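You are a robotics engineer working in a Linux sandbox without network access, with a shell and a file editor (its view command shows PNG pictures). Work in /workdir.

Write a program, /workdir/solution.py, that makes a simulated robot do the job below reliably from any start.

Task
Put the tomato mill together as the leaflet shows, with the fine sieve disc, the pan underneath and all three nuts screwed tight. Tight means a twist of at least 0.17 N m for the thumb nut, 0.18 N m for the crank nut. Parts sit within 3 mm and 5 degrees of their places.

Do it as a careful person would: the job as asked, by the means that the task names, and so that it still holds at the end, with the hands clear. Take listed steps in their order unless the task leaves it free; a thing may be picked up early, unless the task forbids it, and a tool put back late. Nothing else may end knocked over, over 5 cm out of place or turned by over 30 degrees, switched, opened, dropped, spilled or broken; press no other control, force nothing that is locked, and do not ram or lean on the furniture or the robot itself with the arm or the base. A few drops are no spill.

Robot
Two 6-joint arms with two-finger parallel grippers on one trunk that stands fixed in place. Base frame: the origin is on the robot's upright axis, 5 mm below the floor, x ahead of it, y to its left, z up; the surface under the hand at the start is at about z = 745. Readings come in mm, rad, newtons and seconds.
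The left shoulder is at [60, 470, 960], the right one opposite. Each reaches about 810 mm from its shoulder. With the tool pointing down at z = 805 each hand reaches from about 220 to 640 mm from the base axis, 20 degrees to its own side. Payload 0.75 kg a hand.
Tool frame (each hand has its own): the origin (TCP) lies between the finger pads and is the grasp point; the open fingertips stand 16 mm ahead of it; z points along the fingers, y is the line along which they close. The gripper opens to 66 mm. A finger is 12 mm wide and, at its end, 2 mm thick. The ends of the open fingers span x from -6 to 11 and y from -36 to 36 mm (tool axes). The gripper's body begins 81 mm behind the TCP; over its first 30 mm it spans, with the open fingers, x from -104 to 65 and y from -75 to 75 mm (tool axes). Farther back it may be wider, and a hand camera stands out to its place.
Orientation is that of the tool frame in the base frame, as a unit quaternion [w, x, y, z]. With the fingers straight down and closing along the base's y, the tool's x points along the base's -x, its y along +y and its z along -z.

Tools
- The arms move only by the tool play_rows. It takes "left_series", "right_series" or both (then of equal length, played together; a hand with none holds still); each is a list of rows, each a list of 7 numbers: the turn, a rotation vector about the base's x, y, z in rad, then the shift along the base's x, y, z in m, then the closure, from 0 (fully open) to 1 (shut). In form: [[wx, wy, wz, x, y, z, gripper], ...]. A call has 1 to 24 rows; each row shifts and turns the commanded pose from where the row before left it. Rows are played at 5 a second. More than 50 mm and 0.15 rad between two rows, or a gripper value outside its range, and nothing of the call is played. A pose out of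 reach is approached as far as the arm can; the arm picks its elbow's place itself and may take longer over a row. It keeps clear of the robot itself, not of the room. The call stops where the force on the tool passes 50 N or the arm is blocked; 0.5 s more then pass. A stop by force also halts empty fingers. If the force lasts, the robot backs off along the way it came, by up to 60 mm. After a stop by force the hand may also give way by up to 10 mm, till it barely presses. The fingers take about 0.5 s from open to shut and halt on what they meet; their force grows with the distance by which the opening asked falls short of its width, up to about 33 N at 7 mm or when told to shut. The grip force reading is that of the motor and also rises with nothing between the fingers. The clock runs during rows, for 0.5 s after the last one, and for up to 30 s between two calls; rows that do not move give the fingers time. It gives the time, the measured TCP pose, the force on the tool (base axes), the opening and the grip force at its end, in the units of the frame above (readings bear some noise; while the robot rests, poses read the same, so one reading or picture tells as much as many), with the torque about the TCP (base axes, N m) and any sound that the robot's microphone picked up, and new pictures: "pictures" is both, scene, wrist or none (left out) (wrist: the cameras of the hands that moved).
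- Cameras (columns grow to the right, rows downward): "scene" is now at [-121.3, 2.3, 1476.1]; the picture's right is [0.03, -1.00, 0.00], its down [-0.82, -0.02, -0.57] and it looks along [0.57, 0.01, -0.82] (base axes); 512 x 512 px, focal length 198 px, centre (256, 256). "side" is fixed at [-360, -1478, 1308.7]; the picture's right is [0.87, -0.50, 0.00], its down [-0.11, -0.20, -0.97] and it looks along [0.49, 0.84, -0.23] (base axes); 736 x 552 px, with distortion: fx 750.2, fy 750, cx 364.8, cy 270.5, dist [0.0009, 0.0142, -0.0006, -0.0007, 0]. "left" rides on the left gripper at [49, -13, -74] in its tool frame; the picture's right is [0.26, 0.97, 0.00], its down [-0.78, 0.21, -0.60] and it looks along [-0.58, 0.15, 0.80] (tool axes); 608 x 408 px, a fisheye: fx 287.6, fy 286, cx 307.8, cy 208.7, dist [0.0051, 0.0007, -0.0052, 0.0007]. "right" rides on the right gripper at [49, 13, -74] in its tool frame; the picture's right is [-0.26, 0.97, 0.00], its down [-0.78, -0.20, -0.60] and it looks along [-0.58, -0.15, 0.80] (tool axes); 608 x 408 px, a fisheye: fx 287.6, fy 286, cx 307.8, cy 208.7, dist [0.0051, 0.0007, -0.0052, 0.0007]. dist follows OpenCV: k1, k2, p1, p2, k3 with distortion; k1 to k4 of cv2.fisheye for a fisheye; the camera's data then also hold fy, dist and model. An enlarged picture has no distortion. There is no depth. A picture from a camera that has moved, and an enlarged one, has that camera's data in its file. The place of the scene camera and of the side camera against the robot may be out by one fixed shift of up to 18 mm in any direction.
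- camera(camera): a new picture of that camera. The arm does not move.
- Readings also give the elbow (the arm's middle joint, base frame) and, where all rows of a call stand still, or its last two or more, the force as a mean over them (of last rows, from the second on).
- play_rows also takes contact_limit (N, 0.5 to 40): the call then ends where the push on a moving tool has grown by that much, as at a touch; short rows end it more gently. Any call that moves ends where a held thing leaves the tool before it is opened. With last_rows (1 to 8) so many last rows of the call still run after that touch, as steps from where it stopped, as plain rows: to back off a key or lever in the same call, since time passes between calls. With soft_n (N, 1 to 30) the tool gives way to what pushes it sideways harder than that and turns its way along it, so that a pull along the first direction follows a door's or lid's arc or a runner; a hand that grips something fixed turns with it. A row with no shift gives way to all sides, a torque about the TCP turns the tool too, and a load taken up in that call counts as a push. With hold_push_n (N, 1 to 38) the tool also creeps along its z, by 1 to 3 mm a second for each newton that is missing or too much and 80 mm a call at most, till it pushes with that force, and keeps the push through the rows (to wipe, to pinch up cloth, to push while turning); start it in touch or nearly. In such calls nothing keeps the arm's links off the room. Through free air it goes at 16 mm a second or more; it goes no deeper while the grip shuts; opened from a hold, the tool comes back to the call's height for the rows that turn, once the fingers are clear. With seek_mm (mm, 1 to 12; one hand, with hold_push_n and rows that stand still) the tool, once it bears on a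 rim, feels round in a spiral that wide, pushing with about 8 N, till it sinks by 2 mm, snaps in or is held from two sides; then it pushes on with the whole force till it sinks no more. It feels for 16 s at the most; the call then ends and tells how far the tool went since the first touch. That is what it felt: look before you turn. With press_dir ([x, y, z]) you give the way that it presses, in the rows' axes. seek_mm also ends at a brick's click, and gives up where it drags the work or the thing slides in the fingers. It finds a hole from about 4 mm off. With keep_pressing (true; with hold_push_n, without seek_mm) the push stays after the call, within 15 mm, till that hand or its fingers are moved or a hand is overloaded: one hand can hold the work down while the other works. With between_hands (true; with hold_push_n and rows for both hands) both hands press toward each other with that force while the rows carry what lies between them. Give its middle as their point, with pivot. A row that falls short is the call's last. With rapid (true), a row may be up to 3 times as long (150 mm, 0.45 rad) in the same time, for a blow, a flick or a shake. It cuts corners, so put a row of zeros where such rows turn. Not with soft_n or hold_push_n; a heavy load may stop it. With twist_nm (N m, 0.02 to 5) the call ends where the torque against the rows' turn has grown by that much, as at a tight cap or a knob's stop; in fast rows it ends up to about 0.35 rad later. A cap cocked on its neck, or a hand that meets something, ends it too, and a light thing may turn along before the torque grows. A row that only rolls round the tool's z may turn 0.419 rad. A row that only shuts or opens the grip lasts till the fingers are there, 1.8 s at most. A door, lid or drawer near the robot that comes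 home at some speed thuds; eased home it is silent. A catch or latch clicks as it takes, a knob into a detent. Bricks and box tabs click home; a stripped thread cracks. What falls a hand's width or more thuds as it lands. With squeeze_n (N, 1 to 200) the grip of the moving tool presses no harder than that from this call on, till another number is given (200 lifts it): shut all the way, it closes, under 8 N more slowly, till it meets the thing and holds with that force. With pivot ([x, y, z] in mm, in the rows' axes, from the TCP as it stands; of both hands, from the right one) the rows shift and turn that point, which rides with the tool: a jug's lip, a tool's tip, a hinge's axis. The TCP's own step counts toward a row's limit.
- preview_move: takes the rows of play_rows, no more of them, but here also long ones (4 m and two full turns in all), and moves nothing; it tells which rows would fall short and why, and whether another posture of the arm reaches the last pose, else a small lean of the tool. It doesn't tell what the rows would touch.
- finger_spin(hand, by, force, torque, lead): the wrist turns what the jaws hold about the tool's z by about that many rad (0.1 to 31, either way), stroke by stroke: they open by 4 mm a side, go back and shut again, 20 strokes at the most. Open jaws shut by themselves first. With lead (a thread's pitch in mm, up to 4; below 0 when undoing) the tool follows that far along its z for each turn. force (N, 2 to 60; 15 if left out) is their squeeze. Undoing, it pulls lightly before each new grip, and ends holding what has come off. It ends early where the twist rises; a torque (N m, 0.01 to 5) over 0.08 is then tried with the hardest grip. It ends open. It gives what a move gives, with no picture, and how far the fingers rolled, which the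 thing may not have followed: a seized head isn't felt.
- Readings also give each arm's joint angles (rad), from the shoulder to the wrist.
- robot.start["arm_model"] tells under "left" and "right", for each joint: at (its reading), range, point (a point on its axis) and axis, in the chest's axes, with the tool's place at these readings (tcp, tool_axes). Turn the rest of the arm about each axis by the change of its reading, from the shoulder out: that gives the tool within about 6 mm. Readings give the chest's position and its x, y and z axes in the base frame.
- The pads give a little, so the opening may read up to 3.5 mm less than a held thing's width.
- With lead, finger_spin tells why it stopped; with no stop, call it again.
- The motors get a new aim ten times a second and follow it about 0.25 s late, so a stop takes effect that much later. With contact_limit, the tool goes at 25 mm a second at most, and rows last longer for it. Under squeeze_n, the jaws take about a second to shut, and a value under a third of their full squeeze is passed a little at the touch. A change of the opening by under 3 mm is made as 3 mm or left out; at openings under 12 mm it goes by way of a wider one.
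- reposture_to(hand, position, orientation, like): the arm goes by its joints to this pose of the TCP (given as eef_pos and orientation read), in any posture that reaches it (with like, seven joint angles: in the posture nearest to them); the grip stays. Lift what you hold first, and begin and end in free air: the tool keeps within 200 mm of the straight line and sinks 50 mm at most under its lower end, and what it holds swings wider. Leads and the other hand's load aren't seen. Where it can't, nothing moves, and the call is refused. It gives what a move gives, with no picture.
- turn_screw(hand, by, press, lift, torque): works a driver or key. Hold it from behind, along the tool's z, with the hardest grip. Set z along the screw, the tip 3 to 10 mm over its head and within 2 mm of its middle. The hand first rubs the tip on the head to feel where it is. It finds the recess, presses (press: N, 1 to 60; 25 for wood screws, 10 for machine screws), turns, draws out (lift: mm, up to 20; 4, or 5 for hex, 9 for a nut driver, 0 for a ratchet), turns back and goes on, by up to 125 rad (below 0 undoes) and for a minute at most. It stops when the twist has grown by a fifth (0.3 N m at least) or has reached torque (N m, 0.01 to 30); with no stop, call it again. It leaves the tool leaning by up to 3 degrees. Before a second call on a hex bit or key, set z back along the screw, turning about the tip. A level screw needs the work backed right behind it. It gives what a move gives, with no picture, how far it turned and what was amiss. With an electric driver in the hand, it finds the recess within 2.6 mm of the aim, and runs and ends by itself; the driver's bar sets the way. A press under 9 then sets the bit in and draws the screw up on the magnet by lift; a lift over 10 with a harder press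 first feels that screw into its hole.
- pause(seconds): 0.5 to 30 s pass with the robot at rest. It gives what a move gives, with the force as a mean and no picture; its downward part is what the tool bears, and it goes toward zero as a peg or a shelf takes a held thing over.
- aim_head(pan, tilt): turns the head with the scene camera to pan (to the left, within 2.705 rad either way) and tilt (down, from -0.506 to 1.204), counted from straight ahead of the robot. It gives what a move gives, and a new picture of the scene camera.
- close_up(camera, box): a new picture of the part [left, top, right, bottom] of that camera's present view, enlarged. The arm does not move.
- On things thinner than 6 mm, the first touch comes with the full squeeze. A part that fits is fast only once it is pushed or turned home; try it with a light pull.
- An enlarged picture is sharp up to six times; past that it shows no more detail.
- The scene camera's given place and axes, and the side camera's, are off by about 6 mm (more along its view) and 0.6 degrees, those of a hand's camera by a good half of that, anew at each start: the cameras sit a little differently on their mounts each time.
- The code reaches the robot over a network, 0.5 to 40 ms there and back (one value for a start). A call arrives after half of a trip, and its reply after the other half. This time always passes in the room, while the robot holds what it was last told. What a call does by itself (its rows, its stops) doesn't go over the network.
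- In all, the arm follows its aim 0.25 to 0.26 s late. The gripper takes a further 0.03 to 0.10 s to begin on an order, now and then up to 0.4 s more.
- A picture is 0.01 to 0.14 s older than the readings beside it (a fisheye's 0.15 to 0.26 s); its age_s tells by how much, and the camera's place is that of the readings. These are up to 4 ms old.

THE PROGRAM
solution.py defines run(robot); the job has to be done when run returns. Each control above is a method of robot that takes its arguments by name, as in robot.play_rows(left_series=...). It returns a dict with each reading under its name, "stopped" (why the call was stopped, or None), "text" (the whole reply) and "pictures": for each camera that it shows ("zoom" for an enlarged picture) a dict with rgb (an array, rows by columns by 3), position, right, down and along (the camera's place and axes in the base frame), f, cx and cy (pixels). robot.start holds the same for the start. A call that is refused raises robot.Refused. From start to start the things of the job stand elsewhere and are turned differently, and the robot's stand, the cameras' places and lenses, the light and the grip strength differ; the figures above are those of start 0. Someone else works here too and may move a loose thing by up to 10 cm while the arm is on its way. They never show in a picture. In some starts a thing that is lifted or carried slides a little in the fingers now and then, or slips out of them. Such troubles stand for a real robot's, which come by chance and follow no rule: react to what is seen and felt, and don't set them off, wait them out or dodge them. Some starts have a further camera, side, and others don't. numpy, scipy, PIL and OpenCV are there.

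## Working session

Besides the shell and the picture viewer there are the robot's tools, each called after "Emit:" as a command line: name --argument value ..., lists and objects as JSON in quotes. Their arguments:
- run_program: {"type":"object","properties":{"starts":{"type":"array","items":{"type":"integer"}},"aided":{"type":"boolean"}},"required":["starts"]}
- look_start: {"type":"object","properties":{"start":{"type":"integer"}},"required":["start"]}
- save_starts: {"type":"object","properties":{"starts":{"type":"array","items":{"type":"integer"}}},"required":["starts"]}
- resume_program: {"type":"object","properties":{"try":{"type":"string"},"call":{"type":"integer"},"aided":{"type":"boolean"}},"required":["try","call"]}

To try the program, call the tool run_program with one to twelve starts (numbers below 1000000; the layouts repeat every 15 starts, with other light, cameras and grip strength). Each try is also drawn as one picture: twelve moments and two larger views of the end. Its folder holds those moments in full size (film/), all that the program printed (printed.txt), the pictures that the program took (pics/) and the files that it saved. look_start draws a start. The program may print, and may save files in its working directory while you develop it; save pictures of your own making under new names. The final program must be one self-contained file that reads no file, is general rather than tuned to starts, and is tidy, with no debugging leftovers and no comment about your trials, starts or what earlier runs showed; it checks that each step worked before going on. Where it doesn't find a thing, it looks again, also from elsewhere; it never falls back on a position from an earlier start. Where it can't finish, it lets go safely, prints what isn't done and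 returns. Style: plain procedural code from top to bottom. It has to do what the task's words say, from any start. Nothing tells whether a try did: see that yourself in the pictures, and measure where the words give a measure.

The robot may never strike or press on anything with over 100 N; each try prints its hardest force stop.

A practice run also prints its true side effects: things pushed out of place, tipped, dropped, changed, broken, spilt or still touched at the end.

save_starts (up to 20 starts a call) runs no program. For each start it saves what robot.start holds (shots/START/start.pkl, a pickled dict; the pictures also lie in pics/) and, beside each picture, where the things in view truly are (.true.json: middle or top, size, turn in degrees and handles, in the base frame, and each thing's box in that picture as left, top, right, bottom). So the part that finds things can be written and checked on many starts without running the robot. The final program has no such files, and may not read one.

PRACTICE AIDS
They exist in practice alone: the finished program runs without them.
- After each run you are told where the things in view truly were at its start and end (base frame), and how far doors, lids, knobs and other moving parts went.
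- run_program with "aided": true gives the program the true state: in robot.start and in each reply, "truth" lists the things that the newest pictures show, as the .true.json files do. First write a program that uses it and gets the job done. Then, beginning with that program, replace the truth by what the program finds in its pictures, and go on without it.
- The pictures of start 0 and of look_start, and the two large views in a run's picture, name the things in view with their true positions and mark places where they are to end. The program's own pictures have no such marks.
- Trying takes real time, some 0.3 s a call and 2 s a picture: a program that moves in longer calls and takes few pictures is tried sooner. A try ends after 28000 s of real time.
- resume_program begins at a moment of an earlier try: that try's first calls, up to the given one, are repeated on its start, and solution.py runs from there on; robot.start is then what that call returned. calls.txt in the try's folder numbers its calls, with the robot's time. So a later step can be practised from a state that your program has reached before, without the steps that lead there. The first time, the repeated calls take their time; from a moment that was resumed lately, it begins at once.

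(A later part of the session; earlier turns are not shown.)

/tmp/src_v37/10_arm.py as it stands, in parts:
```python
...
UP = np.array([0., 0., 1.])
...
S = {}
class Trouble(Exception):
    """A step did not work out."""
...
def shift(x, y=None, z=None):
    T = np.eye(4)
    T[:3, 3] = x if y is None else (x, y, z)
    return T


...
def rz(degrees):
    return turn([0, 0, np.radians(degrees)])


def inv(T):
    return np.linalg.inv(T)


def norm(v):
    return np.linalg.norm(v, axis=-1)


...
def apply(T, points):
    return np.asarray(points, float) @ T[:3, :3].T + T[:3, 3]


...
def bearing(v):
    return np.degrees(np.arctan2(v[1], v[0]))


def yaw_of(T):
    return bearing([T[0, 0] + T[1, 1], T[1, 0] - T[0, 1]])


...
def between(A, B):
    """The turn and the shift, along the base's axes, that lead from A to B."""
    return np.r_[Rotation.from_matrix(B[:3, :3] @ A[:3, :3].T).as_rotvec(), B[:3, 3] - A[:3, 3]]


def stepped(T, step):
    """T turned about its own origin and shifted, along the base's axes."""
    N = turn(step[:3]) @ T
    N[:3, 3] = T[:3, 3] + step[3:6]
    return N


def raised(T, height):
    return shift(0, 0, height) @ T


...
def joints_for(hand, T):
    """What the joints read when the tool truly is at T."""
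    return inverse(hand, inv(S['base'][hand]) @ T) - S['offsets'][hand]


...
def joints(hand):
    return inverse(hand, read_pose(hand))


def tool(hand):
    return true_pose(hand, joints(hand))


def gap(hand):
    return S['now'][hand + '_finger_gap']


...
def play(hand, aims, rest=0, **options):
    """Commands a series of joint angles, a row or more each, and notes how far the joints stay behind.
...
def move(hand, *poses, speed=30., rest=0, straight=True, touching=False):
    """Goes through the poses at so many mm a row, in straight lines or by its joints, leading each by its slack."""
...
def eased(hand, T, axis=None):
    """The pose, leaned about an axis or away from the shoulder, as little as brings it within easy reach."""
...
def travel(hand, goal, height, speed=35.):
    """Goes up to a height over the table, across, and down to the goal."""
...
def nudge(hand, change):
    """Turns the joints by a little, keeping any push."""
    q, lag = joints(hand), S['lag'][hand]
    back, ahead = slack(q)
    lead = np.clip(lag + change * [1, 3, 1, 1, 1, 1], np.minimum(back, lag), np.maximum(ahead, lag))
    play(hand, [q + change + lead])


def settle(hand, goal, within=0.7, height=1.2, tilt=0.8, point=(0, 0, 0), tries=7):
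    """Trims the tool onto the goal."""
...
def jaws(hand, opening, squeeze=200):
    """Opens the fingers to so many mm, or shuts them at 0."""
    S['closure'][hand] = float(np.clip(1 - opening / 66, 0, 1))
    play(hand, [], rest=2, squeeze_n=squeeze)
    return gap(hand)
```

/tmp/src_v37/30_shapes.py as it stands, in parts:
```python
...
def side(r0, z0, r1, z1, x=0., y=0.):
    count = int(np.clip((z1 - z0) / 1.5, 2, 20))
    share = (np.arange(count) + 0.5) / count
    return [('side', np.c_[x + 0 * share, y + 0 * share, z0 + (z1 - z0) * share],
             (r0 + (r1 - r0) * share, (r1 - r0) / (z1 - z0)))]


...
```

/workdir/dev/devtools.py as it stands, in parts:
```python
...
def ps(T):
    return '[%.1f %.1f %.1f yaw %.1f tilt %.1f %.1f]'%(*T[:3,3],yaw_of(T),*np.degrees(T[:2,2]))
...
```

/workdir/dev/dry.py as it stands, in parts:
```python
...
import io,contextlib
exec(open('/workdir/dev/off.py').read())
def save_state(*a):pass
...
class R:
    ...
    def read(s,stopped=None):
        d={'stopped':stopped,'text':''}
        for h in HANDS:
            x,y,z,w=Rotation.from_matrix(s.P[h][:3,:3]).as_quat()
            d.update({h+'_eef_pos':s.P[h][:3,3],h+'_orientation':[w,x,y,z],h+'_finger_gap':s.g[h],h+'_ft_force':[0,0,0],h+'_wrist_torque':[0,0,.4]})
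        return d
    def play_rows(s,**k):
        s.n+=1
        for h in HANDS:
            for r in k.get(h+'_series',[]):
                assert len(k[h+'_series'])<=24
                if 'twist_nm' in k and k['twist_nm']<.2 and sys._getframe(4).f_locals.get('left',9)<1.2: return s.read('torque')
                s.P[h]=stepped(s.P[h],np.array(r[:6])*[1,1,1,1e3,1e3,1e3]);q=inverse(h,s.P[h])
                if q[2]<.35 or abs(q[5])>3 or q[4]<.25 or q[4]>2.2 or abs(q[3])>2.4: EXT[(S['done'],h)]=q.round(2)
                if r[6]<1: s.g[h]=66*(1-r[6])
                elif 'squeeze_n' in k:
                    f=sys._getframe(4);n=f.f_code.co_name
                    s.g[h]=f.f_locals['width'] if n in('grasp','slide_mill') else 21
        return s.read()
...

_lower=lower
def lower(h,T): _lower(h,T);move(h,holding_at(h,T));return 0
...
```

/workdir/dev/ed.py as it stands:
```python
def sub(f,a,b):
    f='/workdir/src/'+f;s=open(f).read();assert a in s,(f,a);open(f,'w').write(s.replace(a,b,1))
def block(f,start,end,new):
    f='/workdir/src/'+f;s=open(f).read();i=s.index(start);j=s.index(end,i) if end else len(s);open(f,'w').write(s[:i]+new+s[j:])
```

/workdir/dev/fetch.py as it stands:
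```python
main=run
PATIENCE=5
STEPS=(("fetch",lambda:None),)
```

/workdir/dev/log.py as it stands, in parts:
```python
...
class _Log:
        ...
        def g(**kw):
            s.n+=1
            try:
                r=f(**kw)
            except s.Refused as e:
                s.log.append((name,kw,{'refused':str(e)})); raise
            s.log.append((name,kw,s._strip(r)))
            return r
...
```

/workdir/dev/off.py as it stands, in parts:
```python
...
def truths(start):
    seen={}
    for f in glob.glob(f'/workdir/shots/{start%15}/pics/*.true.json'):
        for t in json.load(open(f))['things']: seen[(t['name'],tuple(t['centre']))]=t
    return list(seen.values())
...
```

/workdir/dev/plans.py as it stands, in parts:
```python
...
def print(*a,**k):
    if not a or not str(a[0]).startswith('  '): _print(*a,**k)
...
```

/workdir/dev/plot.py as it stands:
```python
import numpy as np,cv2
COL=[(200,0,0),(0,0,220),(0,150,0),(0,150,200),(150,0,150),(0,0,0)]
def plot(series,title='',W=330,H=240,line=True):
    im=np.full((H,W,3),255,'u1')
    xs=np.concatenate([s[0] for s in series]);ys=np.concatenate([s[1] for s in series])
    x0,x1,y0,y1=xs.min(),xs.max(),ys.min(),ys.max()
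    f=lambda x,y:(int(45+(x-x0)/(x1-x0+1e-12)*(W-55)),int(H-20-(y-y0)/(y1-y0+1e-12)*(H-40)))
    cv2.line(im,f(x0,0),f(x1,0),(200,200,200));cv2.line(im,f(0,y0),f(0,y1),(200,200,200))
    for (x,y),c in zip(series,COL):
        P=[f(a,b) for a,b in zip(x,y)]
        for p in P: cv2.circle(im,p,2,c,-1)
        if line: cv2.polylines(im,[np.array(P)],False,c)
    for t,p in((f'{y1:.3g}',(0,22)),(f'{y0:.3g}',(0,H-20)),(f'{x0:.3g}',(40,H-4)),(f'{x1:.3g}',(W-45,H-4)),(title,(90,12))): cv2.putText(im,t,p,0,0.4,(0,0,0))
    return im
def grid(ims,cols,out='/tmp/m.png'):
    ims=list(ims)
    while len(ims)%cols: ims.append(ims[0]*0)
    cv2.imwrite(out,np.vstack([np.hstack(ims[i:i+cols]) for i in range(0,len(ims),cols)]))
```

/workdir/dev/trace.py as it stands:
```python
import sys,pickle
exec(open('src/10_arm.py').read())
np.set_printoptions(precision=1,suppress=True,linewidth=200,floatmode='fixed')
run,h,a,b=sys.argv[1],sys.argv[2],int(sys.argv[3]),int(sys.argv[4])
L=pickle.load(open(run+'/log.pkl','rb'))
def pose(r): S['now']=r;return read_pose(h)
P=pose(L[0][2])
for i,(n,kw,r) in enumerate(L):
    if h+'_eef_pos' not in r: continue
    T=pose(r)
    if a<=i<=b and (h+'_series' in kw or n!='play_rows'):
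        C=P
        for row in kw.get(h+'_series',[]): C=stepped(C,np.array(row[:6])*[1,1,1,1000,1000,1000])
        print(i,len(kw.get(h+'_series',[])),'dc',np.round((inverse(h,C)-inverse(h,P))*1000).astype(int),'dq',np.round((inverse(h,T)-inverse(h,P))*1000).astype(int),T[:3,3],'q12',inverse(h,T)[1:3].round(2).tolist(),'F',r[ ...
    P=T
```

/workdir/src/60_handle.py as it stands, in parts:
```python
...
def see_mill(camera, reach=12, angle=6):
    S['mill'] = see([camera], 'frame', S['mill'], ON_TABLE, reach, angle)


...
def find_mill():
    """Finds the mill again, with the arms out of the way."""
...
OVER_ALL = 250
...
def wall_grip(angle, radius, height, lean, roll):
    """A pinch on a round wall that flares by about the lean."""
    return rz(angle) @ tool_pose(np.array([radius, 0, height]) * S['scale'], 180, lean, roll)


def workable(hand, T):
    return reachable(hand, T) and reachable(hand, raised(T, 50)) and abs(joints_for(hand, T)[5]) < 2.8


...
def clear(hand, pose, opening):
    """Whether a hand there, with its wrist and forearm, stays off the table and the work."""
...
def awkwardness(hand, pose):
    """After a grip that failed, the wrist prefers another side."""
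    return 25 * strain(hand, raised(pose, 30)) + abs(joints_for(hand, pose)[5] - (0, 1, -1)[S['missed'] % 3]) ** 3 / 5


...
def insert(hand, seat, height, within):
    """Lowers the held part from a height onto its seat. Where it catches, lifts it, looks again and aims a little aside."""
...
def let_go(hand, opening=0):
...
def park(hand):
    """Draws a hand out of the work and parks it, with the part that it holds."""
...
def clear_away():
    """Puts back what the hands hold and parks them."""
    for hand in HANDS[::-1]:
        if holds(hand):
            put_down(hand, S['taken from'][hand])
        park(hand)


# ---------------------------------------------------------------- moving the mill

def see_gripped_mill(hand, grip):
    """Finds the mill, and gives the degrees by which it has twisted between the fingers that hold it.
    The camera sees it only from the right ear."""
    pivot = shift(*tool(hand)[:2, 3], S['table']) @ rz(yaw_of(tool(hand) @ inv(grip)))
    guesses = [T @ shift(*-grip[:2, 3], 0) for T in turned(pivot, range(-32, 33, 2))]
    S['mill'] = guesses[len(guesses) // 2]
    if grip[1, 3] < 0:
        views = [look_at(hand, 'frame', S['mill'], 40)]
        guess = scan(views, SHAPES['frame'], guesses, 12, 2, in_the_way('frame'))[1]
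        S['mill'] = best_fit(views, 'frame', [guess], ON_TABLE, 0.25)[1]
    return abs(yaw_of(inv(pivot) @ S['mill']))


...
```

Emit:
run_program --starts '[6,26,31,25,28,22,20]'

```text
start 6: the program ran to its end; ended at 269 s after 140 calls; force stops 0; side effects: none; picture: runs/038_start6/film.png
truly, at the start (base frame, mm): mill frame middle [572.0, 63.0, 821.0], turned -85.0 degrees; catch pan middle [559.0, 423.0, 770.0], turned -86.0 degrees; fine sieve disc middle [488.0, 265.0, 757.0], turned -86.0 degrees; paddle rotor middle [624.0, -128.0, 802.0], turned -79.0 degrees; coil spring middle [674.0, -254.0, 764.0], turned -79.0 degrees; cross bar middle [536.0, -199.0, 761.0], turned -79.0 degrees; crank middle [619.0, -226.0, 767.0], turned -79.0 degrees; thumb nut middle [461.0, -142.0, 754.0], turned -79.0 degrees; thumb nut middle [474.0, -207.0, 754.0], turned -79.0 degrees; crank nut middle [489.0, -277.0, 756.0], turned -79.0 degrees; pan board middle [550.0, 346.0, 743.0], turned -86.0 degrees; coarse sieve disc middle [625.0, 274.0, 759.0], turned -86.0 degrees
truly, at the end (base frame, mm): mill frame middle [298.0, -25.0, 821.0], turned 170.0 degrees; catch pan middle [559.0, 423.0, 770.0], turned -86.0 degrees; fine sieve disc middle [488.0, 265.0, 757.0], turned -86.0 degrees; paddle rotor middle [624.0, -128.0, 802.0], turned -79.0 degrees; coil spring middle [674.0, -254.0, 764.0], turned -79.0 degrees; cross bar middle [536.0, -199.0, 761.0], turned -79.0 degrees; crank middle [619.0, -226.0, 767.0], turned -79.0 degrees; thumb nut middle [461.0, -142.0, 754.0], turned -79.0 degrees; thumb nut middle [474.0, -207.0, 754.0], turned -79.0 degrees; crank nut middle [489.0, -277.0, 756.0], turned -79.0 degrees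; checked towel middle [579.0, -534.0, 760.0], its own corners [[550.0, -528.0, 739.0], [668.0, -471.0, 739.0], [685.0, -560.0, 739.0], [443.0, -644.0, 739.0]], 23% lying open; pan board middle [550.0, 346.0, 743.0], turned -86.0 degrees
Trying again, as the right arm stopped: stopped in row 13 (right hand): the arm was blocked; the commanded pose is now the measured one.
real 396 cpu 73

start 26: the program ran to its end; ended at 321 s after 175 calls; force stops 0; side effects: none; picture: runs/038_start26/film.png
truly, at the start (base frame, mm): mill frame middle [589.0, -2.0, 825.0], turned -93.0 degrees; catch pan middle [594.0, 345.0, 774.0], turned -92.0 degrees; fine sieve disc middle [508.0, 196.0, 761.0], turned -92.0 degrees; paddle rotor middle [580.0, -213.0, 806.0], turned -97.0 degrees; coil spring middle [589.0, -348.0, 768.0], turned -97.0 degrees; cross bar middle [474.0, -253.0, 765.0], turned -97.0 degrees; crank middle [545.0, -305.0, 771.0], turned -97.0 degrees; thumb nut middle [421.0, -175.0, 758.0], turned -97.0 degrees; thumb nut middle [413.0, -242.0, 758.0], turned -97.0 degrees; crank nut middle [405.0, -313.0, 760.0], turned -97.0 degrees; pan board middle [577.0, 269.0, 747.0], turned -92.0 degrees; coarse sieve disc middle [641.0, 190.0, 763.0], turned -92.0 degrees; crank board middle [508.0, -257.0, 755.0], turned -97.0 degrees
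truly, at the end (base frame, mm): mill frame middle [392.0, -62.0, 830.0], turned 152.0 degrees; catch pan middle [594.0, 345.0, 774.0], turned -92.0 degrees; fine sieve disc middle [508.0, 196.0, 761.0], turned -92.0 degrees; paddle rotor middle [580.0, -213.0, 806.0], turned -96.0 degrees; coil spring middle [589.0, -349.0, 768.0], turned -96.0 degrees; cross bar middle [475.0, -254.0, 765.0], turned -96.0 degrees; crank middle [545.0, -305.0, 771.0], turned -96.0 degrees; thumb nut middle [421.0, -176.0, 758.0], turned -96.0 degrees; thumb nut middle [414.0, -242.0, 758.0], turned -96.0 degrees; crank nut middle [406.0, -313.0, 760.0], turned -96.0 degrees; checked towel middle [510.0, -608.0, 764.0], its own corners [[482.0, -599.0, 743.0], [606.0, -556.0, 743.0], [612.0, -646.0, 743.0], [363.0, -703.0, 743.0]], 23% lying open; crank board middle [508.0, -258.0, 755.0], turned -96.0 degrees
Trying again, as the frame is not where it was expected.
Trying again, as the frame is not where it was expected.
Trying again, as the frame is not where it was expected.
Trying again, as the frame is not where it was expected.
Trying again, as the frame is not where it was expected.
Trying again, as the frame is not where it was expected.
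Giving up, as a step failed again and again. Not done: fetch.
real 487 cpu 112

start 31: the program ran to its end; ended at 318 s after 164 calls; force stops 0; side effects: none; picture: runs/038_start31/film.png
truly, at the start (base frame, mm): mill frame middle [609.0, 85.0, 830.0], turned -84.0 degrees; catch pan middle [565.0, 436.0, 778.0], turned -86.0 degrees; fine sieve disc middle [487.0, 281.0, 765.0], turned -86.0 degrees; paddle rotor middle [621.0, -135.0, 811.0], turned -95.0 degrees; coil spring middle [633.0, -271.0, 773.0], turned -95.0 degrees; cross bar middle [516.0, -178.0, 770.0], turned -95.0 degrees; crank middle [588.0, -228.0, 775.0], turned -95.0 degrees; thumb nut middle [461.0, -101.0, 763.0], turned -95.0 degrees; thumb nut middle [455.0, -168.0, 763.0], turned -95.0 degrees; crank nut middle [448.0, -240.0, 764.0], turned -95.0 degrees; crank board middle [550.0, -182.0, 760.0], turned -95.0 degrees
truly, at the end (base frame, mm): mill frame middle [300.0, -34.0, 830.0], turned 173.0 degrees; catch pan middle [565.0, 436.0, 778.0], turned -86.0 degrees; fine sieve disc middle [487.0, 281.0, 765.0], turned -86.0 degrees; paddle rotor middle [621.0, -135.0, 811.0], turned -95.0 degrees; coil spring middle [633.0, -271.0, 773.0], turned -95.0 degrees; cross bar middle [516.0, -178.0, 770.0], turned -95.0 degrees; crank middle [588.0, -228.0, 775.0], turned -95.0 degrees; thumb nut middle [461.0, -101.0, 763.0], turned -95.0 degrees; thumb nut middle [455.0, -168.0, 763.0], turned -95.0 degrees; crank nut middle [448.0, -240.0, 764.0], turned -95.0 degrees; checked towel middle [578.0, -519.0, 769.0], its own corners [[549.0, -513.0, 747.0], [668.0, -457.0, 747.0], [684.0, -547.0, 747.0], [442.0, -629.0, 748.0]], 23% lying open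; pan board middle [554.0, 360.0, 751.0], turned -86.0 degrees
Trying again, as the right arm stopped: stopped in row 24 (right hand): the held thing left the tool; the commanded pose is now the measured one.
real 443 cpu 77

start 25: the program ran to its end; ended at 267 s after 137 calls; force stops 0; side effects: none; picture: runs/038_start25/film.png
truly, at the start (base frame, mm): mill frame middle [547.0, 6.0, 824.0], turned -88.0 degrees; catch pan middle [589.0, 349.0, 772.0], turned -92.0 degrees; fine sieve disc middle [504.0, 203.0, 759.0], turned -92.0 degrees; paddle rotor middle [639.0, -221.0, 805.0], turned -93.0 degrees; coil spring middle [657.0, -356.0, 767.0], turned -93.0 degrees; cross bar middle [537.0, -269.0, 763.0], turned -93.0 degrees; crank middle [611.0, -315.0, 769.0], turned -93.0 degrees; thumb nut middle [478.0, -194.0, 757.0], turned -93.0 degrees; thumb nut middle [475.0, -261.0, 757.0], turned -93.0 degrees; crank nut middle [471.0, -332.0, 758.0], turned -93.0 degrees; crank board middle [570.0, -270.0, 754.0], turned -93.0 degrees; pan board middle [572.0, 275.0, 745.0], turned -92.0 degrees; coarse sieve disc middle [638.0, 199.0, 761.0], turned -92.0 degrees
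truly, at the end (base frame, mm): mill frame middle [299.0, -36.0, 824.0], turned 175.0 degrees; catch pan middle [589.0, 349.0, 772.0], turned -92.0 degrees; fine sieve disc middle [504.0, 203.0, 759.0], turned -92.0 degrees; paddle rotor middle [639.0, -221.0, 805.0], turned -93.0 degrees; coil spring middle [657.0, -356.0, 767.0], turned -93.0 degrees; cross bar middle [537.0, -269.0, 763.0], turned -93.0 degrees; crank middle [611.0, -315.0, 769.0], turned -93.0 degrees; thumb nut middle [478.0, -194.0, 757.0], turned -93.0 degrees; thumb nut middle [475.0, -261.0, 757.0], turned -93.0 degrees; crank nut middle [471.0, -332.0, 758.0], turned -93.0 degrees; checked towel middle [510.0, -602.0, 763.0], its own corners [[482.0, -594.0, 741.0], [606.0, -550.0, 741.0], [613.0, -640.0, 741.0], [364.0, -698.0, 742.0]], 23% lying open
real 382 cpu 67

start 28: the program ran to its end; ended at 279 s after 141 calls; force stops 0; side effects: none; picture: runs/038_start28/film.png
truly, at the start (base frame, mm): mill frame middle [616.0, 108.0, 831.0], turned -89.0 degrees; catch pan middle [599.0, 460.0, 779.0], turned -92.0 degrees; fine sieve disc middle [508.0, 317.0, 766.0], turned -92.0 degrees; paddle rotor middle [607.0, -99.0, 812.0], turned -86.0 degrees; coil spring middle [640.0, -234.0, 773.0], turned -86.0 degrees; cross bar middle [508.0, -160.0, 770.0], turned -86.0 degrees; crank middle [588.0, -198.0, 776.0], turned -86.0 degrees; thumb nut middle [440.0, -91.0, 763.0], turned -86.0 degrees; thumb nut middle [444.0, -159.0, 763.0], turned -86.0 degrees; crank nut middle [449.0, -232.0, 765.0], turned -86.0 degrees; crank board middle [542.0, -157.0, 760.0], turned -86.0 degrees; checked towel middle [520.0, -490.0, 769.0], its own corners [[492.0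, -481.0, 748.0], [615.0, -437.0, 748.0], [623.0, -527.0, 748.0], [374.0, -586.0, 748.0]], 23% lying open; pan board middle [582.0, 388.0, 752.0], turned -92.0 degrees; coarse sieve disc middle [653.0, 312.0, 767.0], turned -92.0 degrees
truly, at the end (base frame, mm): mill frame middle [289.0, -36.0, 831.0], turned 176.0 degrees; catch pan middle [599.0, 460.0, 779.0], turned -92.0 degrees; fine sieve disc middle [508.0, 317.0, 766.0], turned -92.0 degrees; paddle rotor middle [607.0, -99.0, 812.0], turned -86.0 degrees; coil spring middle [640.0, -234.0, 773.0], turned -86.0 degrees; cross bar middle [508.0, -160.0, 770.0], turned -86.0 degrees; crank middle [588.0, -198.0, 776.0], turned -86.0 degrees; thumb nut middle [440.0, -91.0, 763.0], turned -86.0 degrees; thumb nut middle [444.0, -159.0, 763.0], turned -86.0 degrees; crank nut middle [449.0, -232.0, 765.0], turned -86.0 degrees; checked towel middle [520.0, -490.0, 769.0], its own corners [[492.0, -481.0, 748.0], [615.0, -437.0, 748.0], [623.0, -527.0, 748.0], [374.0, -586.0, 748.0]], 23% lying open; pan board middle [582.0, 388.0, 752.0], turned -92.0 degrees
real 390 cpu 63

start 22: the program ran to its end; ended at 256 s after 134 calls; force stops 0; side effects: none; picture: runs/038_start22/film.png
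truly, at the start (base frame, mm): mill frame middle [491.0, 132.0, 821.0], turned -80.0 degrees; catch pan middle [462.0, 503.0, 770.0], turned -77.0 degrees; fine sieve disc middle [414.0, 330.0, 757.0], turned -77.0 degrees; paddle rotor middle [634.0, -30.0, 802.0], turned -77.0 degrees; coil spring middle [685.0, -154.0, 765.0], turned -77.0 degrees; cross bar middle [548.0, -102.0, 761.0], turned -77.0 degrees; crank middle [631.0, -127.0, 767.0], turned -77.0 degrees; thumb nut middle [473.0, -46.0, 755.0], turned -77.0 degrees; thumb nut middle [487.0, -111.0, 755.0], turned -77.0 degrees; crank nut middle [503.0, -180.0, 756.0], turned -77.0 degrees; crank board middle [580.0, -95.0, 752.0], turned -77.0 degrees; pan board middle [465.0, 422.0, 743.0], turned -77.0 degrees
truly, at the end (base frame, mm): mill frame middle [288.0, -35.0, 821.0], turned 178.0 degrees; catch pan middle [462.0, 503.0, 770.0], turned -77.0 degrees; fine sieve disc middle [414.0, 330.0, 757.0], turned -77.0 degrees; paddle rotor middle [634.0, -30.0, 802.0], turned -77.0 degrees; coil spring middle [685.0, -154.0, 765.0], turned -77.0 degrees; cross bar middle [548.0, -102.0, 761.0], turned -77.0 degrees; crank middle [631.0, -127.0, 767.0], turned -77.0 degrees; thumb nut middle [473.0, -46.0, 755.0], turned -77.0 degrees; thumb nut middle [487.0, -111.0, 755.0], turned -77.0 degrees; crank nut middle [503.0, -180.0, 756.0], turned -77.0 degrees; pan board middle [465.0, 422.0, 743.0], turned -77.0 degrees; coarse sieve disc middle [552.0, 361.0, 759.0], turned -77.0 degrees; checked towel middle [626.0, -442.0, 761.0], its own corners [[596.0, -441.0, 740.0], [705.0, -367.0, 740.0], [735.0, -453.0, 740.0], [508.0, -572.0, 740.0]], 23% lying open
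real 370 cpu 64

start 20: the program ran to its end; ended at 214 s after 109 calls; force stops 0; side effects: none; picture: runs/038_start20/film.png
truly, at the start (base frame, mm): mill frame middle [523.0, -68.0, 823.0], turned -98.0 degrees; catch pan middle [605.0, 281.0, 770.0], turned -99.0 degrees; fine sieve disc middle [496.0, 143.0, 756.0], turned -99.0 degrees; paddle rotor middle [564.0, -278.0, 804.0], turned -101.0 degrees; coil spring middle [563.0, -418.0, 765.0], turned -101.0 degrees; cross bar middle [452.0, -312.0, 761.0], turned -101.0 degrees; crank middle [521.0, -370.0, 767.0], turned -101.0 degrees; thumb nut middle [403.0, -227.0, 754.0], turned -101.0 degrees; thumb nut middle [390.0, -295.0, 754.0], turned -101.0 degrees; crank nut middle [376.0, -368.0, 756.0], turned -101.0 degrees; crank board middle [486.0, -318.0, 751.0], turned -101.0 degrees
truly, at the end (base frame, mm): mill frame middle [291.0, -35.0, 823.0], turned 177.0 degrees; catch pan middle [605.0, 281.0, 770.0], turned -99.0 degrees; fine sieve disc middle [496.0, 143.0, 756.0], turned -99.0 degrees; paddle rotor middle [564.0, -278.0, 804.0], turned -101.0 degrees; coil spring middle [563.0, -418.0, 765.0], turned -101.0 degrees; cross bar middle [452.0, -312.0, 761.0], turned -101.0 degrees; crank middle [521.0, -370.0, 767.0], turned -101.0 degrees; thumb nut middle [403.0, -227.0, 754.0], turned -101.0 degrees; thumb nut middle [390.0, -295.0, 754.0], turned -101.0 degrees; crank nut middle [376.0, -368.0, 756.0], turned -101.0 degrees; checked towel middle [416.0, -657.0, 759.0], its own corners [[389.0, -645.0, 738.0], [517.0, -616.0, 738.0], [514.0, -706.0, 738.0], [260.0, -735.0, 738.0]], 23% lying open; crank board middle [486.0, -318.0, 751.0], turned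 -101.0 degrees
real 338 cpu 62
```

```bash
cd /workdir && for s in 6 26 31 25 28 22 20; do echo "== $s"; grep -E "slid|Trying|search frame" runs/038_start$s/out.txt | sed -E 's/search frame \[\(([^)]*)\).*/found \1/; s/ tilt [-0-9. ]+\]/]/' | head -16 | cut -c1-120; done
```

```text
== 6
57   found 0.52, [569, 64], 0
71   slid left 19.0 [326.4 59.4 737.5 yaw 9.4] 0 6.3 0.11 -3.0
72   slid left 19.0 [302.1 47.1 737.5 yaw 7.6] 0 6.6 0.33 -3.0
73   slid left 19.0 [292.1 38.8 737.5 yaw 5.9] 0 6.9 0.47 -1.0
84   found 0.83, [326, 66], 0
97   slid right -85.0 [301.2 -28.6 737.5 yaw 11.6] 4 24.9 -0.72 1.0
100   slid right -85.0 [268.3 15.0 737.5 yaw -63.6] 14 27.0 1.84 -1.0
101 Trying again, as the right arm stopped: stopped in row 13 (right hand): the arm was blocked; the commanded pose is n
112   found 0.6, [263, 14], 0
125   slid right 85.0 [297.9 -30.1 737.5 yaw -97.1] 0 24.6 -0.74 2.0
126   slid right 85.0 [296.6 -33.1 737.5 yaw -97.5] 0 24.6 -1.14 5.0
127   slid right 85.0 [293.1 -36.4 737.5 yaw -94.2] 0 25.2 -1.16 8.0
139   found 0.74, [297, -25], 0
== 26
57   found 0.63, [589, -4], 0
69   slid left 19.0 [321.9 32.4 741.7 yaw 0.6] 0 5.7 0.05 -3.0
70   slid left 19.0 [299.8 22.7 741.7 yaw -0.5] 0 7.6 0.64 -3.0
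71   slid left 19.0 [290.7 15.7 741.7 yaw -1.7] 0 9.2 0.78 -3.0
82   found 0.78, [305, 53], 0
94   slid right -85.0 [299.7 -30.6 741.8 yaw 15.6] 6 26.2 -0.54 -1.0
97   slid right -85.0 [262.9 18.9 741.8 yaw -59.5] 23 30.5 1.03 -3.0
108   found 0.65, [261, 20], 0
125   slid right 85.0 [301.5 -31.7 741.7 yaw -95.3] 0 24.6 -0.43 1.0
126   slid right 85.0 [303.8 -40.0 741.7 yaw -97.2] 0 25.4 -0.87 1.0
127   slid right 85.0 [303.8 -43.6 741.7 yaw -96.4] 0 25.9 -1.04 0.0
139   found 0.45, [394, -63], 0
140 Trying again, as the frame is not where it was expected.
146   found 0.42, [394, -63], 0
147 Trying again, as the frame is not where it was expected.
153   found 0.45, [394, -63], 0
== 31
57   found 0.61, [608, 83], 0
70   slid left 19.0 [320.2 69.2 746.1 yaw 10.8] 0 6.0 0.11 -3.0
71   slid left 19.0 [298.7 55.0 746.1 yaw 7.8] 0 7.1 0.25 -3.0
72   slid left 19.0 [293.9 51.9 746.1 yaw 7.7] 0 7.6 0.49 -2.0
83   found 0.84, [323, 86], 0
97   slid right -86.0 [341.6 -19.1 746.1 yaw -9.9] 33 29.3 -0.26 -2.0
98 Trying again, as the right arm stopped: stopped in row 24 (right hand): the held thing left the tool; the commanded p
109   found 0.82, [323, -1], 0
120   slid right -86.0 [300.8 -41.3 746.1 yaw -31.6] 0 24.9 -0.04 -2.0
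122   slid right -86.0 [280.2 -7.5 746.1 yaw -74.0] 9 25.1 1.2 -7.0
124   slid right -86.0 [281.1 -7.4 746.0 yaw -74.8] 20 27.7 1.27 -6.0
135   found 0.64, [281, -6], 0
149   slid right 86.0 [302.0 -36.1 746.1 yaw -96.5] 0 24.9 -0.55 -0.0
150   slid right 86.0 [299.7 -40.5 746.1 yaw -95.7] 0 25.3 -0.75 3.0
151   slid right 86.0 [294.9 -39.9 746.1 yaw -93.1] 0 25.3 -0.7 6.0
163   found 0.79, [302, -35], 0
== 25
57   found 0.6, [545, 6], 0
69   slid left 19.0 [326.2 17.1 740.7 yaw 7.0] 0 5.2 0.1 -1.0
70   slid left 19.0 [304.2 5.8 740.7 yaw 4.7] 0 6.6 0.43 -0.0
71   slid left 19.0 [296.2 1.3 740.7 yaw 4.1] 0 6.6 0.6 1.0
82   found 0.86, [314, 27], 0
94   slid right -85.0 [310.3 -33.0 740.7 yaw 7.6] 8 26.6 -0.67 0.0
97   slid right -85.0 [275.7 8.2 740.7 yaw -65.9] 17 28.0 1.15 -4.0
108   found 0.7, [275, 9], 0
122   slid right 85.0 [308.8 -38.2 740.7 yaw -97.2] 0 24.8 -0.57 5.0
123   slid right 85.0 [302.5 -39.8 740.7 yaw -95.4] 0 24.8 -0.65 8.0
124   slid right 85.0 [292.3 -39.4 740.7 yaw -92.1] 0 24.8 -0.44 11.0
136   found 0.78, [299, -33], 0
== 28
57   found 0.75, [617, 110], 0
70   slid left 20.0 [307.0 117.7 746.9 yaw 4.5] 0 6.0 0.19 1.0
71   slid left 20.0 [295.5 110.8 746.9 yaw 3.1] 0 7.0 0.47 0.0
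72   slid left 20.0 [290.7 105.5 746.9 yaw 1.9] 0 8.0 0.61 1.0
83   found 0.78, [302, 140], 0
97   slid right -87.0 [302.6 -31.6 746.9 yaw 16.7] 10 27.5 -0.25 -1.0
100   slid right -87.0 [275.6 9.7 747.0 yaw -66.2] 18 30.4 1.01 -1.0
111   found 0.55, [274, 11], 0
126   slid right 87.0 [302.6 -38.3 746.9 yaw -95.6] 0 25.2 -0.39 4.0
127   slid right 87.0 [297.1 -39.6 746.9 yaw -94.5] 0 25.3 -0.44 6.0
128   slid right 87.0 [285.9 -39.8 746.9 yaw -91.3] 0 25.3 -0.32 5.0
140   found 0.6, [288, -35], 0
== 22
57   found 0.47, [489, 130], 0
67   slid left 19.0 [304.8 107.6 739.2 yaw 13.8] 0 5.4 0.15 -0.0
68   slid left 19.0 [292.9 96.5 739.2 yaw 11.3] 0 5.7 0.31 -0.0
79   found 0.78, [292, 108], 0
94   slid right -84.0 [293.4 -30.2 739.2 yaw 17.4] 6 24.3 -0.25 -3.0
97   slid right -84.0 [286.8 2.1 739.4 yaw -68.2] 19 26.7 0.6 -6.0
108   found 0.64, [286, 2], 0
121   slid right 84.0 [289.9 -35.6 739.2 yaw -92.2] 0 24.3 0.01 -1.0
133   found 0.67, [288, -35], 0
== 20
58   found 0.59, [525, -75], 0
70   slid left 20.0 [303.8 -34.2 738.4 yaw -5.7] 0 5.3 0.04 -1.0
71   slid left 20.0 [298.2 -36.7 738.4 yaw -6.8] 0 5.3 0.29 -1.0
72   slid left 20.0 [297.9 -36.9 738.4 yaw -6.8] 0 5.3 0.37 -1.0
83   found 0.85, [300, -33], 0
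95   slid right -89.0 [287.0 -18.1 738.5 yaw -79.6] 9 26.2 0.54 -6.0
97   slid right -89.0 [290.4 -41.0 738.5 yaw -93.3] 5 24.8 0.32 -6.0
108   found 0.68, [291, -41], 0
```

```bash
cd /workdir && python3 dev/trace.py runs/038_start26 right 115 133 | cut -c1-150; python3 dev/trace.py runs/038_start31 right 93 98 | cut -c1-150; ls runs/038_start26/film; grep "see frame" runs/038_start26/out.txt | sed -n 5,14p | cut -c1-100
```

```text
116 2 dc [0 0 0 0 0 0] dq [ 0  4 -1  2  3 -2] [325.2  54.0 934.9] q12 [0.73, 0.88] F [-3.9, -8.5, 0.4] 0.02 50.0 
117 12 dc [-15 111 -57  -3 -31 -13] dq [ -7  81 -56 -10 -22  -4] [336.3  62.9 906.8] q12 [0.82, 0.82] F [-10.2, -18.3, 16.1] -0.19 51.0 
118 1 dc [ -6   0  46   4 -35   1] dq [ -5 -14  30   3 -40  -6] [339.1  63.9 906.9] q12 [0.8, 0.85] F [1.4, 6.7, 28.7] -0.2 50.5 
119 7 dc [  1  16 -48   3  41   1] dq [  3  18 -38   4  50   2] [336.2  62.7 906.8] q12 [0.82, 0.81] F [-11.8, -19.9, 18.7] -0.11 50.8 
120 1 dc [ -4   0  38  -1 -36   5] dq [-12  35  27   6 -41  10] [341.2  59.6 878.1] q12 [0.86, 0.84] F [2.3, 4.3, 7.5] -0.01 50.2 
121 1 dc [  5  -2 -50  -3  42 -10] dq [  0   5 -23  -4  32  -5] [341.2  58.0 881.4] q12 [0.86, 0.82] F [-8.5, -17.7, -2.9] -0.05 50.2 
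122 1 dc [  4  -2 -17  -1  21  -8] dq [  4   0 -25   1  28 -13] [339.1  59.4 888.8] q12 [0.86, 0.79] F [-8.9, -18.1, -1.6] 0.0 50.0 
123 2 dc [0 0 0 0 0 0] dq [-1  3 -8  0  5  2] [340.1  59.5 889.7] q12 [0.86, 0.79] F [-8.7, -17.3, -0.3] -0.01 24.6 
124 24 dc [-179  -79  146  160  119  239] dq [-186  -81  133  151   93  279] [383.3 -18.1 892.6] q12 [0.78, 0.92] F [17.4, 22.6, 5.3] -0.48 24.6 
125 9 dc [-36 -67 128   1 -60  89] dq [-35 -67 121  10 -52  84] [388.1 -40.2 893.3] q12 [0.72, 1.04] F [17.8, 20.7, 5.6] -0.43 24.6 
126 13 dc [ 19 -31  58  -6 -26 -31] dq [-13 -35  67  -8 -37  20] [390.1 -51.2 892.5] q12 [0.68, 1.11] F [22.5, 19.6, 6.0] -0.87 25.4 
127 16 dc [ 28 -11  20   0  -8 -36] dq [  1  -3   6 -11   2 -11] [390.2 -53.6 892.1] q12 [0.68, 1.11] F [22.5, 15.9, 3.3] -1.04 25.9 
128 2 dc [-80  40 -48   4 -14 106] dq [ -6   1   9  11 -25   8] [392.9 -52.5 888.9] q12 [0.68, 1.12] F [4.1, 5.5, 5.9] -0.22 25.9 
129 2 dc [0 0 0 0 0 0] dq [ -6  12  -4  -1  17 -16] [393.5 -57.1 883.4] q12 [0.69, 1.12] F [-5.4, -7.3, 0.5] -0.04 38.1 
130 5 dc [-14 -46 -61   7  98  -4] dq [ -3  -1 -38  11  94 -10] [387.5 -63.2 895.7] q12 [0.69, 1.08] F [-7.3, -5.2, -16.1] 0.03 37.8 
131 6 dc [  -4  -76 -157    4  221    1] dq [ -17  -51 -243    3  250    7] [395.7 -66.2 995.3] q12 [0.64, 0.84] F [1.8, 1.7, -3.3] -0.03 37.8 
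132 24 dc [-326 -357  413  -24  -51 -371] dq [-330 -362  389   -5  -34 -381] [ 434.5 -239.5 1054.2] q12 [0.28, 1.23] F [12.5, 7.5, 5.2] 0.04 37.8 
133 17 dc [-564 -626  717  -35  -61 -649] dq [-581 -628  687  -17  -34 -662] [ 309.1 -473.3 1065.9] q12 [-0.35, 1.91] F [8.4, -0.7, 4.3] 0.0 37.8 
93 1 dc [ 1  0 -9 -1 10  1] dq [  0   2 -12   0   6   1] [360.2   3.7 892.1] q12 [0.83, 0.83] F [-10.2, -14.7, -1.4] -0.02 50.0 
94 2 dc [0 0 0 0 0 0] dq [  2   7 -14  -2  17   4] [359.4   3.4 892.3] q12 [0.84, 0.82] F [3.1, 2.7, 5.1] 0.04 24.9 
95 24 dc [ -48 -333  563  -61 -218  -43] dq [ -34 -305  549  -54 -236   13] [340.2 -74.8 892.3] q12 [0.53, 1.37] F [12.7, 21.8, -1.3] -0.54 30.7 
96 10 dc [ -43 -132  232   -1  -97  -44] dq [ -40 -139  232   -1  -93  -71] [ 329.0 -121.1  892.2] q12 [0.39, 1.6] F [12.5, 21.0, -0.4] -0.26 29.3 
98 24 dc [ 224    6   23    9  -34 1621] dq [ 187  -21   31  -21   33 1608] [256.0 -92.5 893.3] q12 [0.37, 1.63] F [0.2, 1.5, 1.8] 0.03 0.0 stopped in
00_0s.png
01_15s.png
02_29s.png
03_49s.png
04_71s.png
05_121s.png
06_139s.png
07_168s.png
08_201s.png
09_241s.png
10_269s.png
11_321s.png
83   see frame [39] 0.77 0.77 [306.0 53.6 741.7 yaw 24.3 tilt -0.1 0.1]
89   see frame [40] 0.69 0.70 [307.3 52.7 741.5 yaw 24.3 tilt -0.2 0.1]
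94   see frame [41] 0.47 [299.7 -30.6 741.8 yaw 15.6 tilt -0.0 -0.0]
97   see frame [42] 0.59 [262.9 18.9 741.8 yaw -59.5 tilt -0.0 -0.0]
108   see frame [43] 0.80 [261.4 20.4 741.7 yaw -60.2 tilt -0.0 -0.0]
108   see frame [43] 0.81 [261.4 20.3 741.7 yaw -60.2 tilt -0.0 0.0]
108   see frame [43] 0.46 [261.2 20.3 741.7 yaw 4.9 tilt -0.0 0.0]
109   see frame [49] 0.76 0.76 [261.4 20.2 741.7 yaw -60.2 tilt -0.0 0.0]
115   see frame [50] 0.65 0.64 [262.2 19.9 741.5 yaw -60.0 tilt -0.1 0.0]
139   see frame [51] 0.16 [327.5 -49.5 741.7 yaw -100.8 tilt 0.0 -0.0]
```

```bash
cd /workdir
cat > /tmp/b.py <<'E'
exec(open('/workdir/dev/off.py').read())
for st in range(15):
    o=[]
    for t in truths(st):
        if t['name']=='mill frame': o.insert(0,'mill %d,%d,%d'%(*t['centre'][:2],t['yaw']+90))
        if 'board' in t['name']:
            T=shift(t['centre'])@rz(t['yaw']);a,b=np.array(t['size'][:2])/2
            P=apply(T,[(i*a,j*b,0) for i in(-1,1) for j in(-1,1)])[:,:2]
            P=P[P[:,0].argsort()[:2]];P=P[abs(P[:,1]).argsort()]
            o.append(t['name'][:3]+' '+str(P.round().astype(int).tolist()))
    print(st,*sorted(o,key=lambda s:'mpc'.index(s[0])),sep=' | ')
E
python3 /tmp/b.py
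```

```text
0 | mill 499,21,1 | cra [[434, -104], [397, -338]]
1 | mill 609,85,6 | cra [[431, -51], [411, -290]]
2 | mill 585,72,-2 | pan [[404, 200], [384, 490]] | cra [[427, -96], [464, -329]]
3 | mill 519,35,0 | pan [[406, 176], [406, 446]] | cra [[369, -115], [374, -355]]
4 | mill 618,81,-14 | cra [[419, -68], [415, -305]]
5 | mill 523,-68,-8 | cra [[379, -171], [331, -414]]
6 | mill 572,63,5 | pan [[426, 189], [405, 484]]
7 | mill 491,132,10 | pan [[366, 243], [296, 542]]
8 | mill 509,-12,-6 | cra [[405, -132], [392, -374]]
9 | mill 526,62,-3 | pan [[399, 186], [389, 478]] | cra [[409, -77], [417, -316]]
10 | mill 547,6,2 | pan [[436, 136], [446, 423]]
11 | mill 589,-2,-3 | cra [[395, -123], [365, -360]]
12 | mill 637,63,-2 | cra [[416, -66], [407, -311]]
13 | mill 616,108,1 | cra [[402, -45], [419, -289]]
14 | mill 527,67,-5 | pan [[427, 198], [412, 478]] | cra [[448, -82], [456, -317]]
```

```bash
cd /workdir && cp -r src /tmp/src_v38 && cat > /tmp/e.py <<'E'
exec(open('/workdir/dev/ed.py').read())
block('60_handle.py','def see_gripped_mill',None,'''def trailing(aside, goal):
    """The mill's poses on its straight way to a goal, drawn by a point of its rim so many degrees aside of that way.
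    It swings in behind the hand, which adds only a few degrees of its own."""
    way, shares = between(S['mill'], goal), np.linspace(0, 1, 6)
    turns = 2 * np.arctan(np.tan(np.radians(aside) / 2) * np.exp(-shares * norm(way[3:]) / TRAIL)) - np.radians(aside)
    turns += shares * np.clip(way[2] - turns[-1], -0.1, 0.1)
    return [stepped(S['mill'], np.r_[angle * UP, way[3:] * share]) for share, angle in zip(shares, turns)]


def on_rim(hand, pose):
    return eased(hand, pose, pose[:3, 1])


def plan_draw(hand, goal):
    """The pinch on the rim that leaves the mill turned most like the goal, and the mill's poses on the way."""
    ahead, options = bearing(apply(inv(S['mill']), goal[:3, 3])), []
    for aside, roll in itertools.product(range(-110, 111, 10), (-90, 90)):
        grip, poses = wall_grip(ahead + aside, 73.9, 146.6, 22, roll), trailing(aside, goal)
        try:
            ends = [(T @ grip, on_rim(hand, T @ grip)) for T in (poses[0], poses[-1])]
        except Trouble:
            continue
        if all(workable(hand, pose) and clear(hand, pose, 32) for _, pose in ends):
            leans = sum(8 * norm(between(*end)[:3]) ** 2 + awkwardness(hand, end[1]) for end in ends)
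            options.append((abs(yaw_of(inv(goal) @ poses[-1])) + abs(aside) / 30 + leans, grip, poses))
    if not options:
        raise Trouble('the %s arm cannot reach the mill' % hand)
    return min(options, key=lambda option: option[0])[1:]


def draw_mill(hand, grip, poses):
    """Draws the mill along like a barrow, with the pinched side just off the table, so that it cannot tip."""
    jaws(hand, 66)
    travel(hand, eased(hand, on_rim(hand, S['mill'] @ grip) @ shift(0, 0, -50)), OVER_ALL)
    play(hand, [], rest=1)
    see_mill(hand)
    start = on_rim(hand, S['mill'] @ grip)
    jaws(hand, 32)
    move(hand, start, speed=10)
    settle(hand, start, 1.5, 2, 2)
    if abs(jaws(hand, 0) - 5.5) > 4:
        raise Trouble('the fingers did not get hold of the mill')
    way = [on_rim(hand, raised(T @ grip, 18)) for T in poses]
    move(hand, *way, speed=7, rest=2, touching=True)
    print('  slid', hand, round(bearing(grip[:3, 3])), ps(poses[-1]), between(way[-1], tool(hand))[3:].round(), gap(hand), S['now'][hand + '_wrist_torque'][2], S['now'][hand + '_ft_force'])  # DEV
    nudge(hand, (joints_for(hand, way[-1]) - joints(hand)) * [1, 0, 0, 0, 0, 0])
    print('  slid', between(way[-1], tool(hand))[3:].round(), gap(hand))  # DEV
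    move(hand, shift(0, 0, (start - tool(hand))[2, 3]) @ tool(hand), speed=4)
    let_go(hand, 32)
    park(hand)
    find_mill()


def fetch_mill():
    """Brings the mill to where an upright tool reaches all of it, its open front toward the left arm.
    Where the way there is too short for that turn, it is drawn to the left first."""
    work = shift(288, -38, S['table']) @ rz(-95)
    for leeway in np.arange(12, 28, 2) + 14 * bool(S['tried']):
        mill, miss = S['mill'], between(S['mill'], work)
        if norm(miss[3:]) < leeway and -0.19 < miss[2] < leeway / 100:
            return
        clear_away()
        if abs(yaw_of(mill)) < 45 and mill[0, 3] > 340:
            draw_mill('left', *plan_draw('left', mill @ shift(miss[3] / mill[0, 0], 0, 0) @ rz(-15)))
            continue
        grip, poses = plan_draw('right', work)
        detour = min(-0.6 * TRAIL * between(poses[-1], work)[2], 130 - mill[1, 3])
        if detour > (6 if norm(miss[3:]) < 40 else 25):
            draw_mill('left', *plan_draw('left', shift(0, max(detour, 40) - miss[4], 0) @ work))
        else:
            draw_mill('right', grip, poses)
    raise Trouble('the mill could not be brought within reach')
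''')
sub('60_handle.py','''moving the mill

''','''moving the mill

# The way, in mm, over which the mill swings round by one radian when it is drawn by its side.
TRAIL = 110


''')
E
python3 /tmp/e.py
python3 - <<'E'
s=open('/workdir/dev/dry.py').read()
s=s.replace("if n in('grasp','slide_mill') else 21","if n=='grasp' else 5.5 if n=='draw_mill' else 21")
s=s.replace("_lower=lower","""_dm=draw_mill
def _dm2(h,g,P):
    _dm(h,g,P);S['mill']=P[-1];a=P[0]@g
    G.append('%s %d(lean %d q5 %.1f)->%d,%d,%d'%(h[0],bearing(g[:3,3]),np.degrees(norm(between(a,on_rim(h,a))[:3])),joints_for(h,on_rim(h,a))[5],*P[-1][:2,3],yaw_of(P[-1])))
draw_mill=_dm2
import os
if os.environ.get('F'): STEPS=(('f',lambda:None),)
_lower=lower""")
open('/workdir/dev/dry.py','w').write(s)
E
time F=1 timeout 550 python3 dev/dry.py 2>&1 | cut -c1-250
```

```text
0 l -170(lean 0 q5 0.3)->288,17,-13 | l -156(lean 0 q5 -0.2)->288,73,-47 | r 27(lean 15 q5 -0.4)->288,-38,-94
1 l -170(lean 7 q5 0.5)->288,51,-9 | l 178(lean 0 q5 0.1)->288,95,-36 | r 26(lean 28 q5 -0.5)->288,-38,-93
2 l -170(lean 0 q5 0.5)->288,82,-17 | r 26(lean 46 q5 -1.0)->288,-38,-79 | l -140(lean 0 q5 0.8)->288,2,-95 | r 4(lean 0 q5 0.7)->288,-38,-95
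3 l -170(lean 0 q5 0.3)->288,35,-14 | l -165(lean 0 q5 -0.0)->288,80,-43 | r 33(lean 24 q5 -0.5)->288,-38,-95
4 l -170(lean 0 q5 0.8)->288,163,-29 | r 19(lean 46 q5 -0.7)->288,-38,-95
5 l -170(lean 21 q5 0.6)->288,-34,-22 | l -147(lean 0 q5 -0.1)->288,41,-66 | r 26(lean 0 q5 -0.1)->288,-38,-95
6 l -160(lean 12 q5 0.2)->288,38,-10 | l -170(lean 0 q5 -0.0)->288,87,-40 | r 30(lean 26 q5 -0.6)->288,-38,-95
7 l -160(lean 0 q5 -0.0)->288,96,-4 | l 164(lean 0 q5 0.3)->288,136,-28 | r 18(lean 37 q5 -0.6)->288,-38,-95
8 l -170(lean 4 q5 0.4)->288,11,-20 | l -149(lean 0 q5 -0.2)->288,68,-55 | r 25(lean 6 q5 -0.2)->288,-38,-95
9 l -170(lean 0 q5 0.4)->288,74,-17 | r 27(lean 43 q5 -1.0)->288,-38,-76 | l -133(lean 0 q5 0.5)->288,2,-95 | r 5(lean 0 q5 0.7)->288,-38,-95
10 l -170(lean 11 q5 0.4)->288,-3,-12 | l -147(lean 0 q5 -0.3)->288,68,-55 | r 25(lean 6 q5 -0.2)->288,-38,-95
11 l -170(lean 20 q5 0.6)->288,13,-18 | l -152(lean 0 q5 -0.2)->288,65,-50 | r 30(lean 14 q5 -0.4)->288,-38,-95
12 l -170(lean 16 q5 0.7)->288,75,-17 | r 26(lean 46 q5 -1.0)->288,-38,-76 | l -133(lean 0 q5 0.6)->288,2,-95 | r 5(lean 0 q5 0.7)->288,-38,-95
13 l -160(lean 8 q5 0.4)->288,102,-13 | r 23(lean 53 q5 -1.1)->288,-38,-82 | l -167(lean 0 q5 -1.4)->288,1,-94 | r 4(lean 0 q5 0.7)->288,-38,-95
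14 l -160(lean 0 q5 0.3)->288,87,-20 | r 29(lean 48 q5 -1.0)->288,-38,-84
real	1m8.389s
user	1m0.453s
sys	0m0.247s
```

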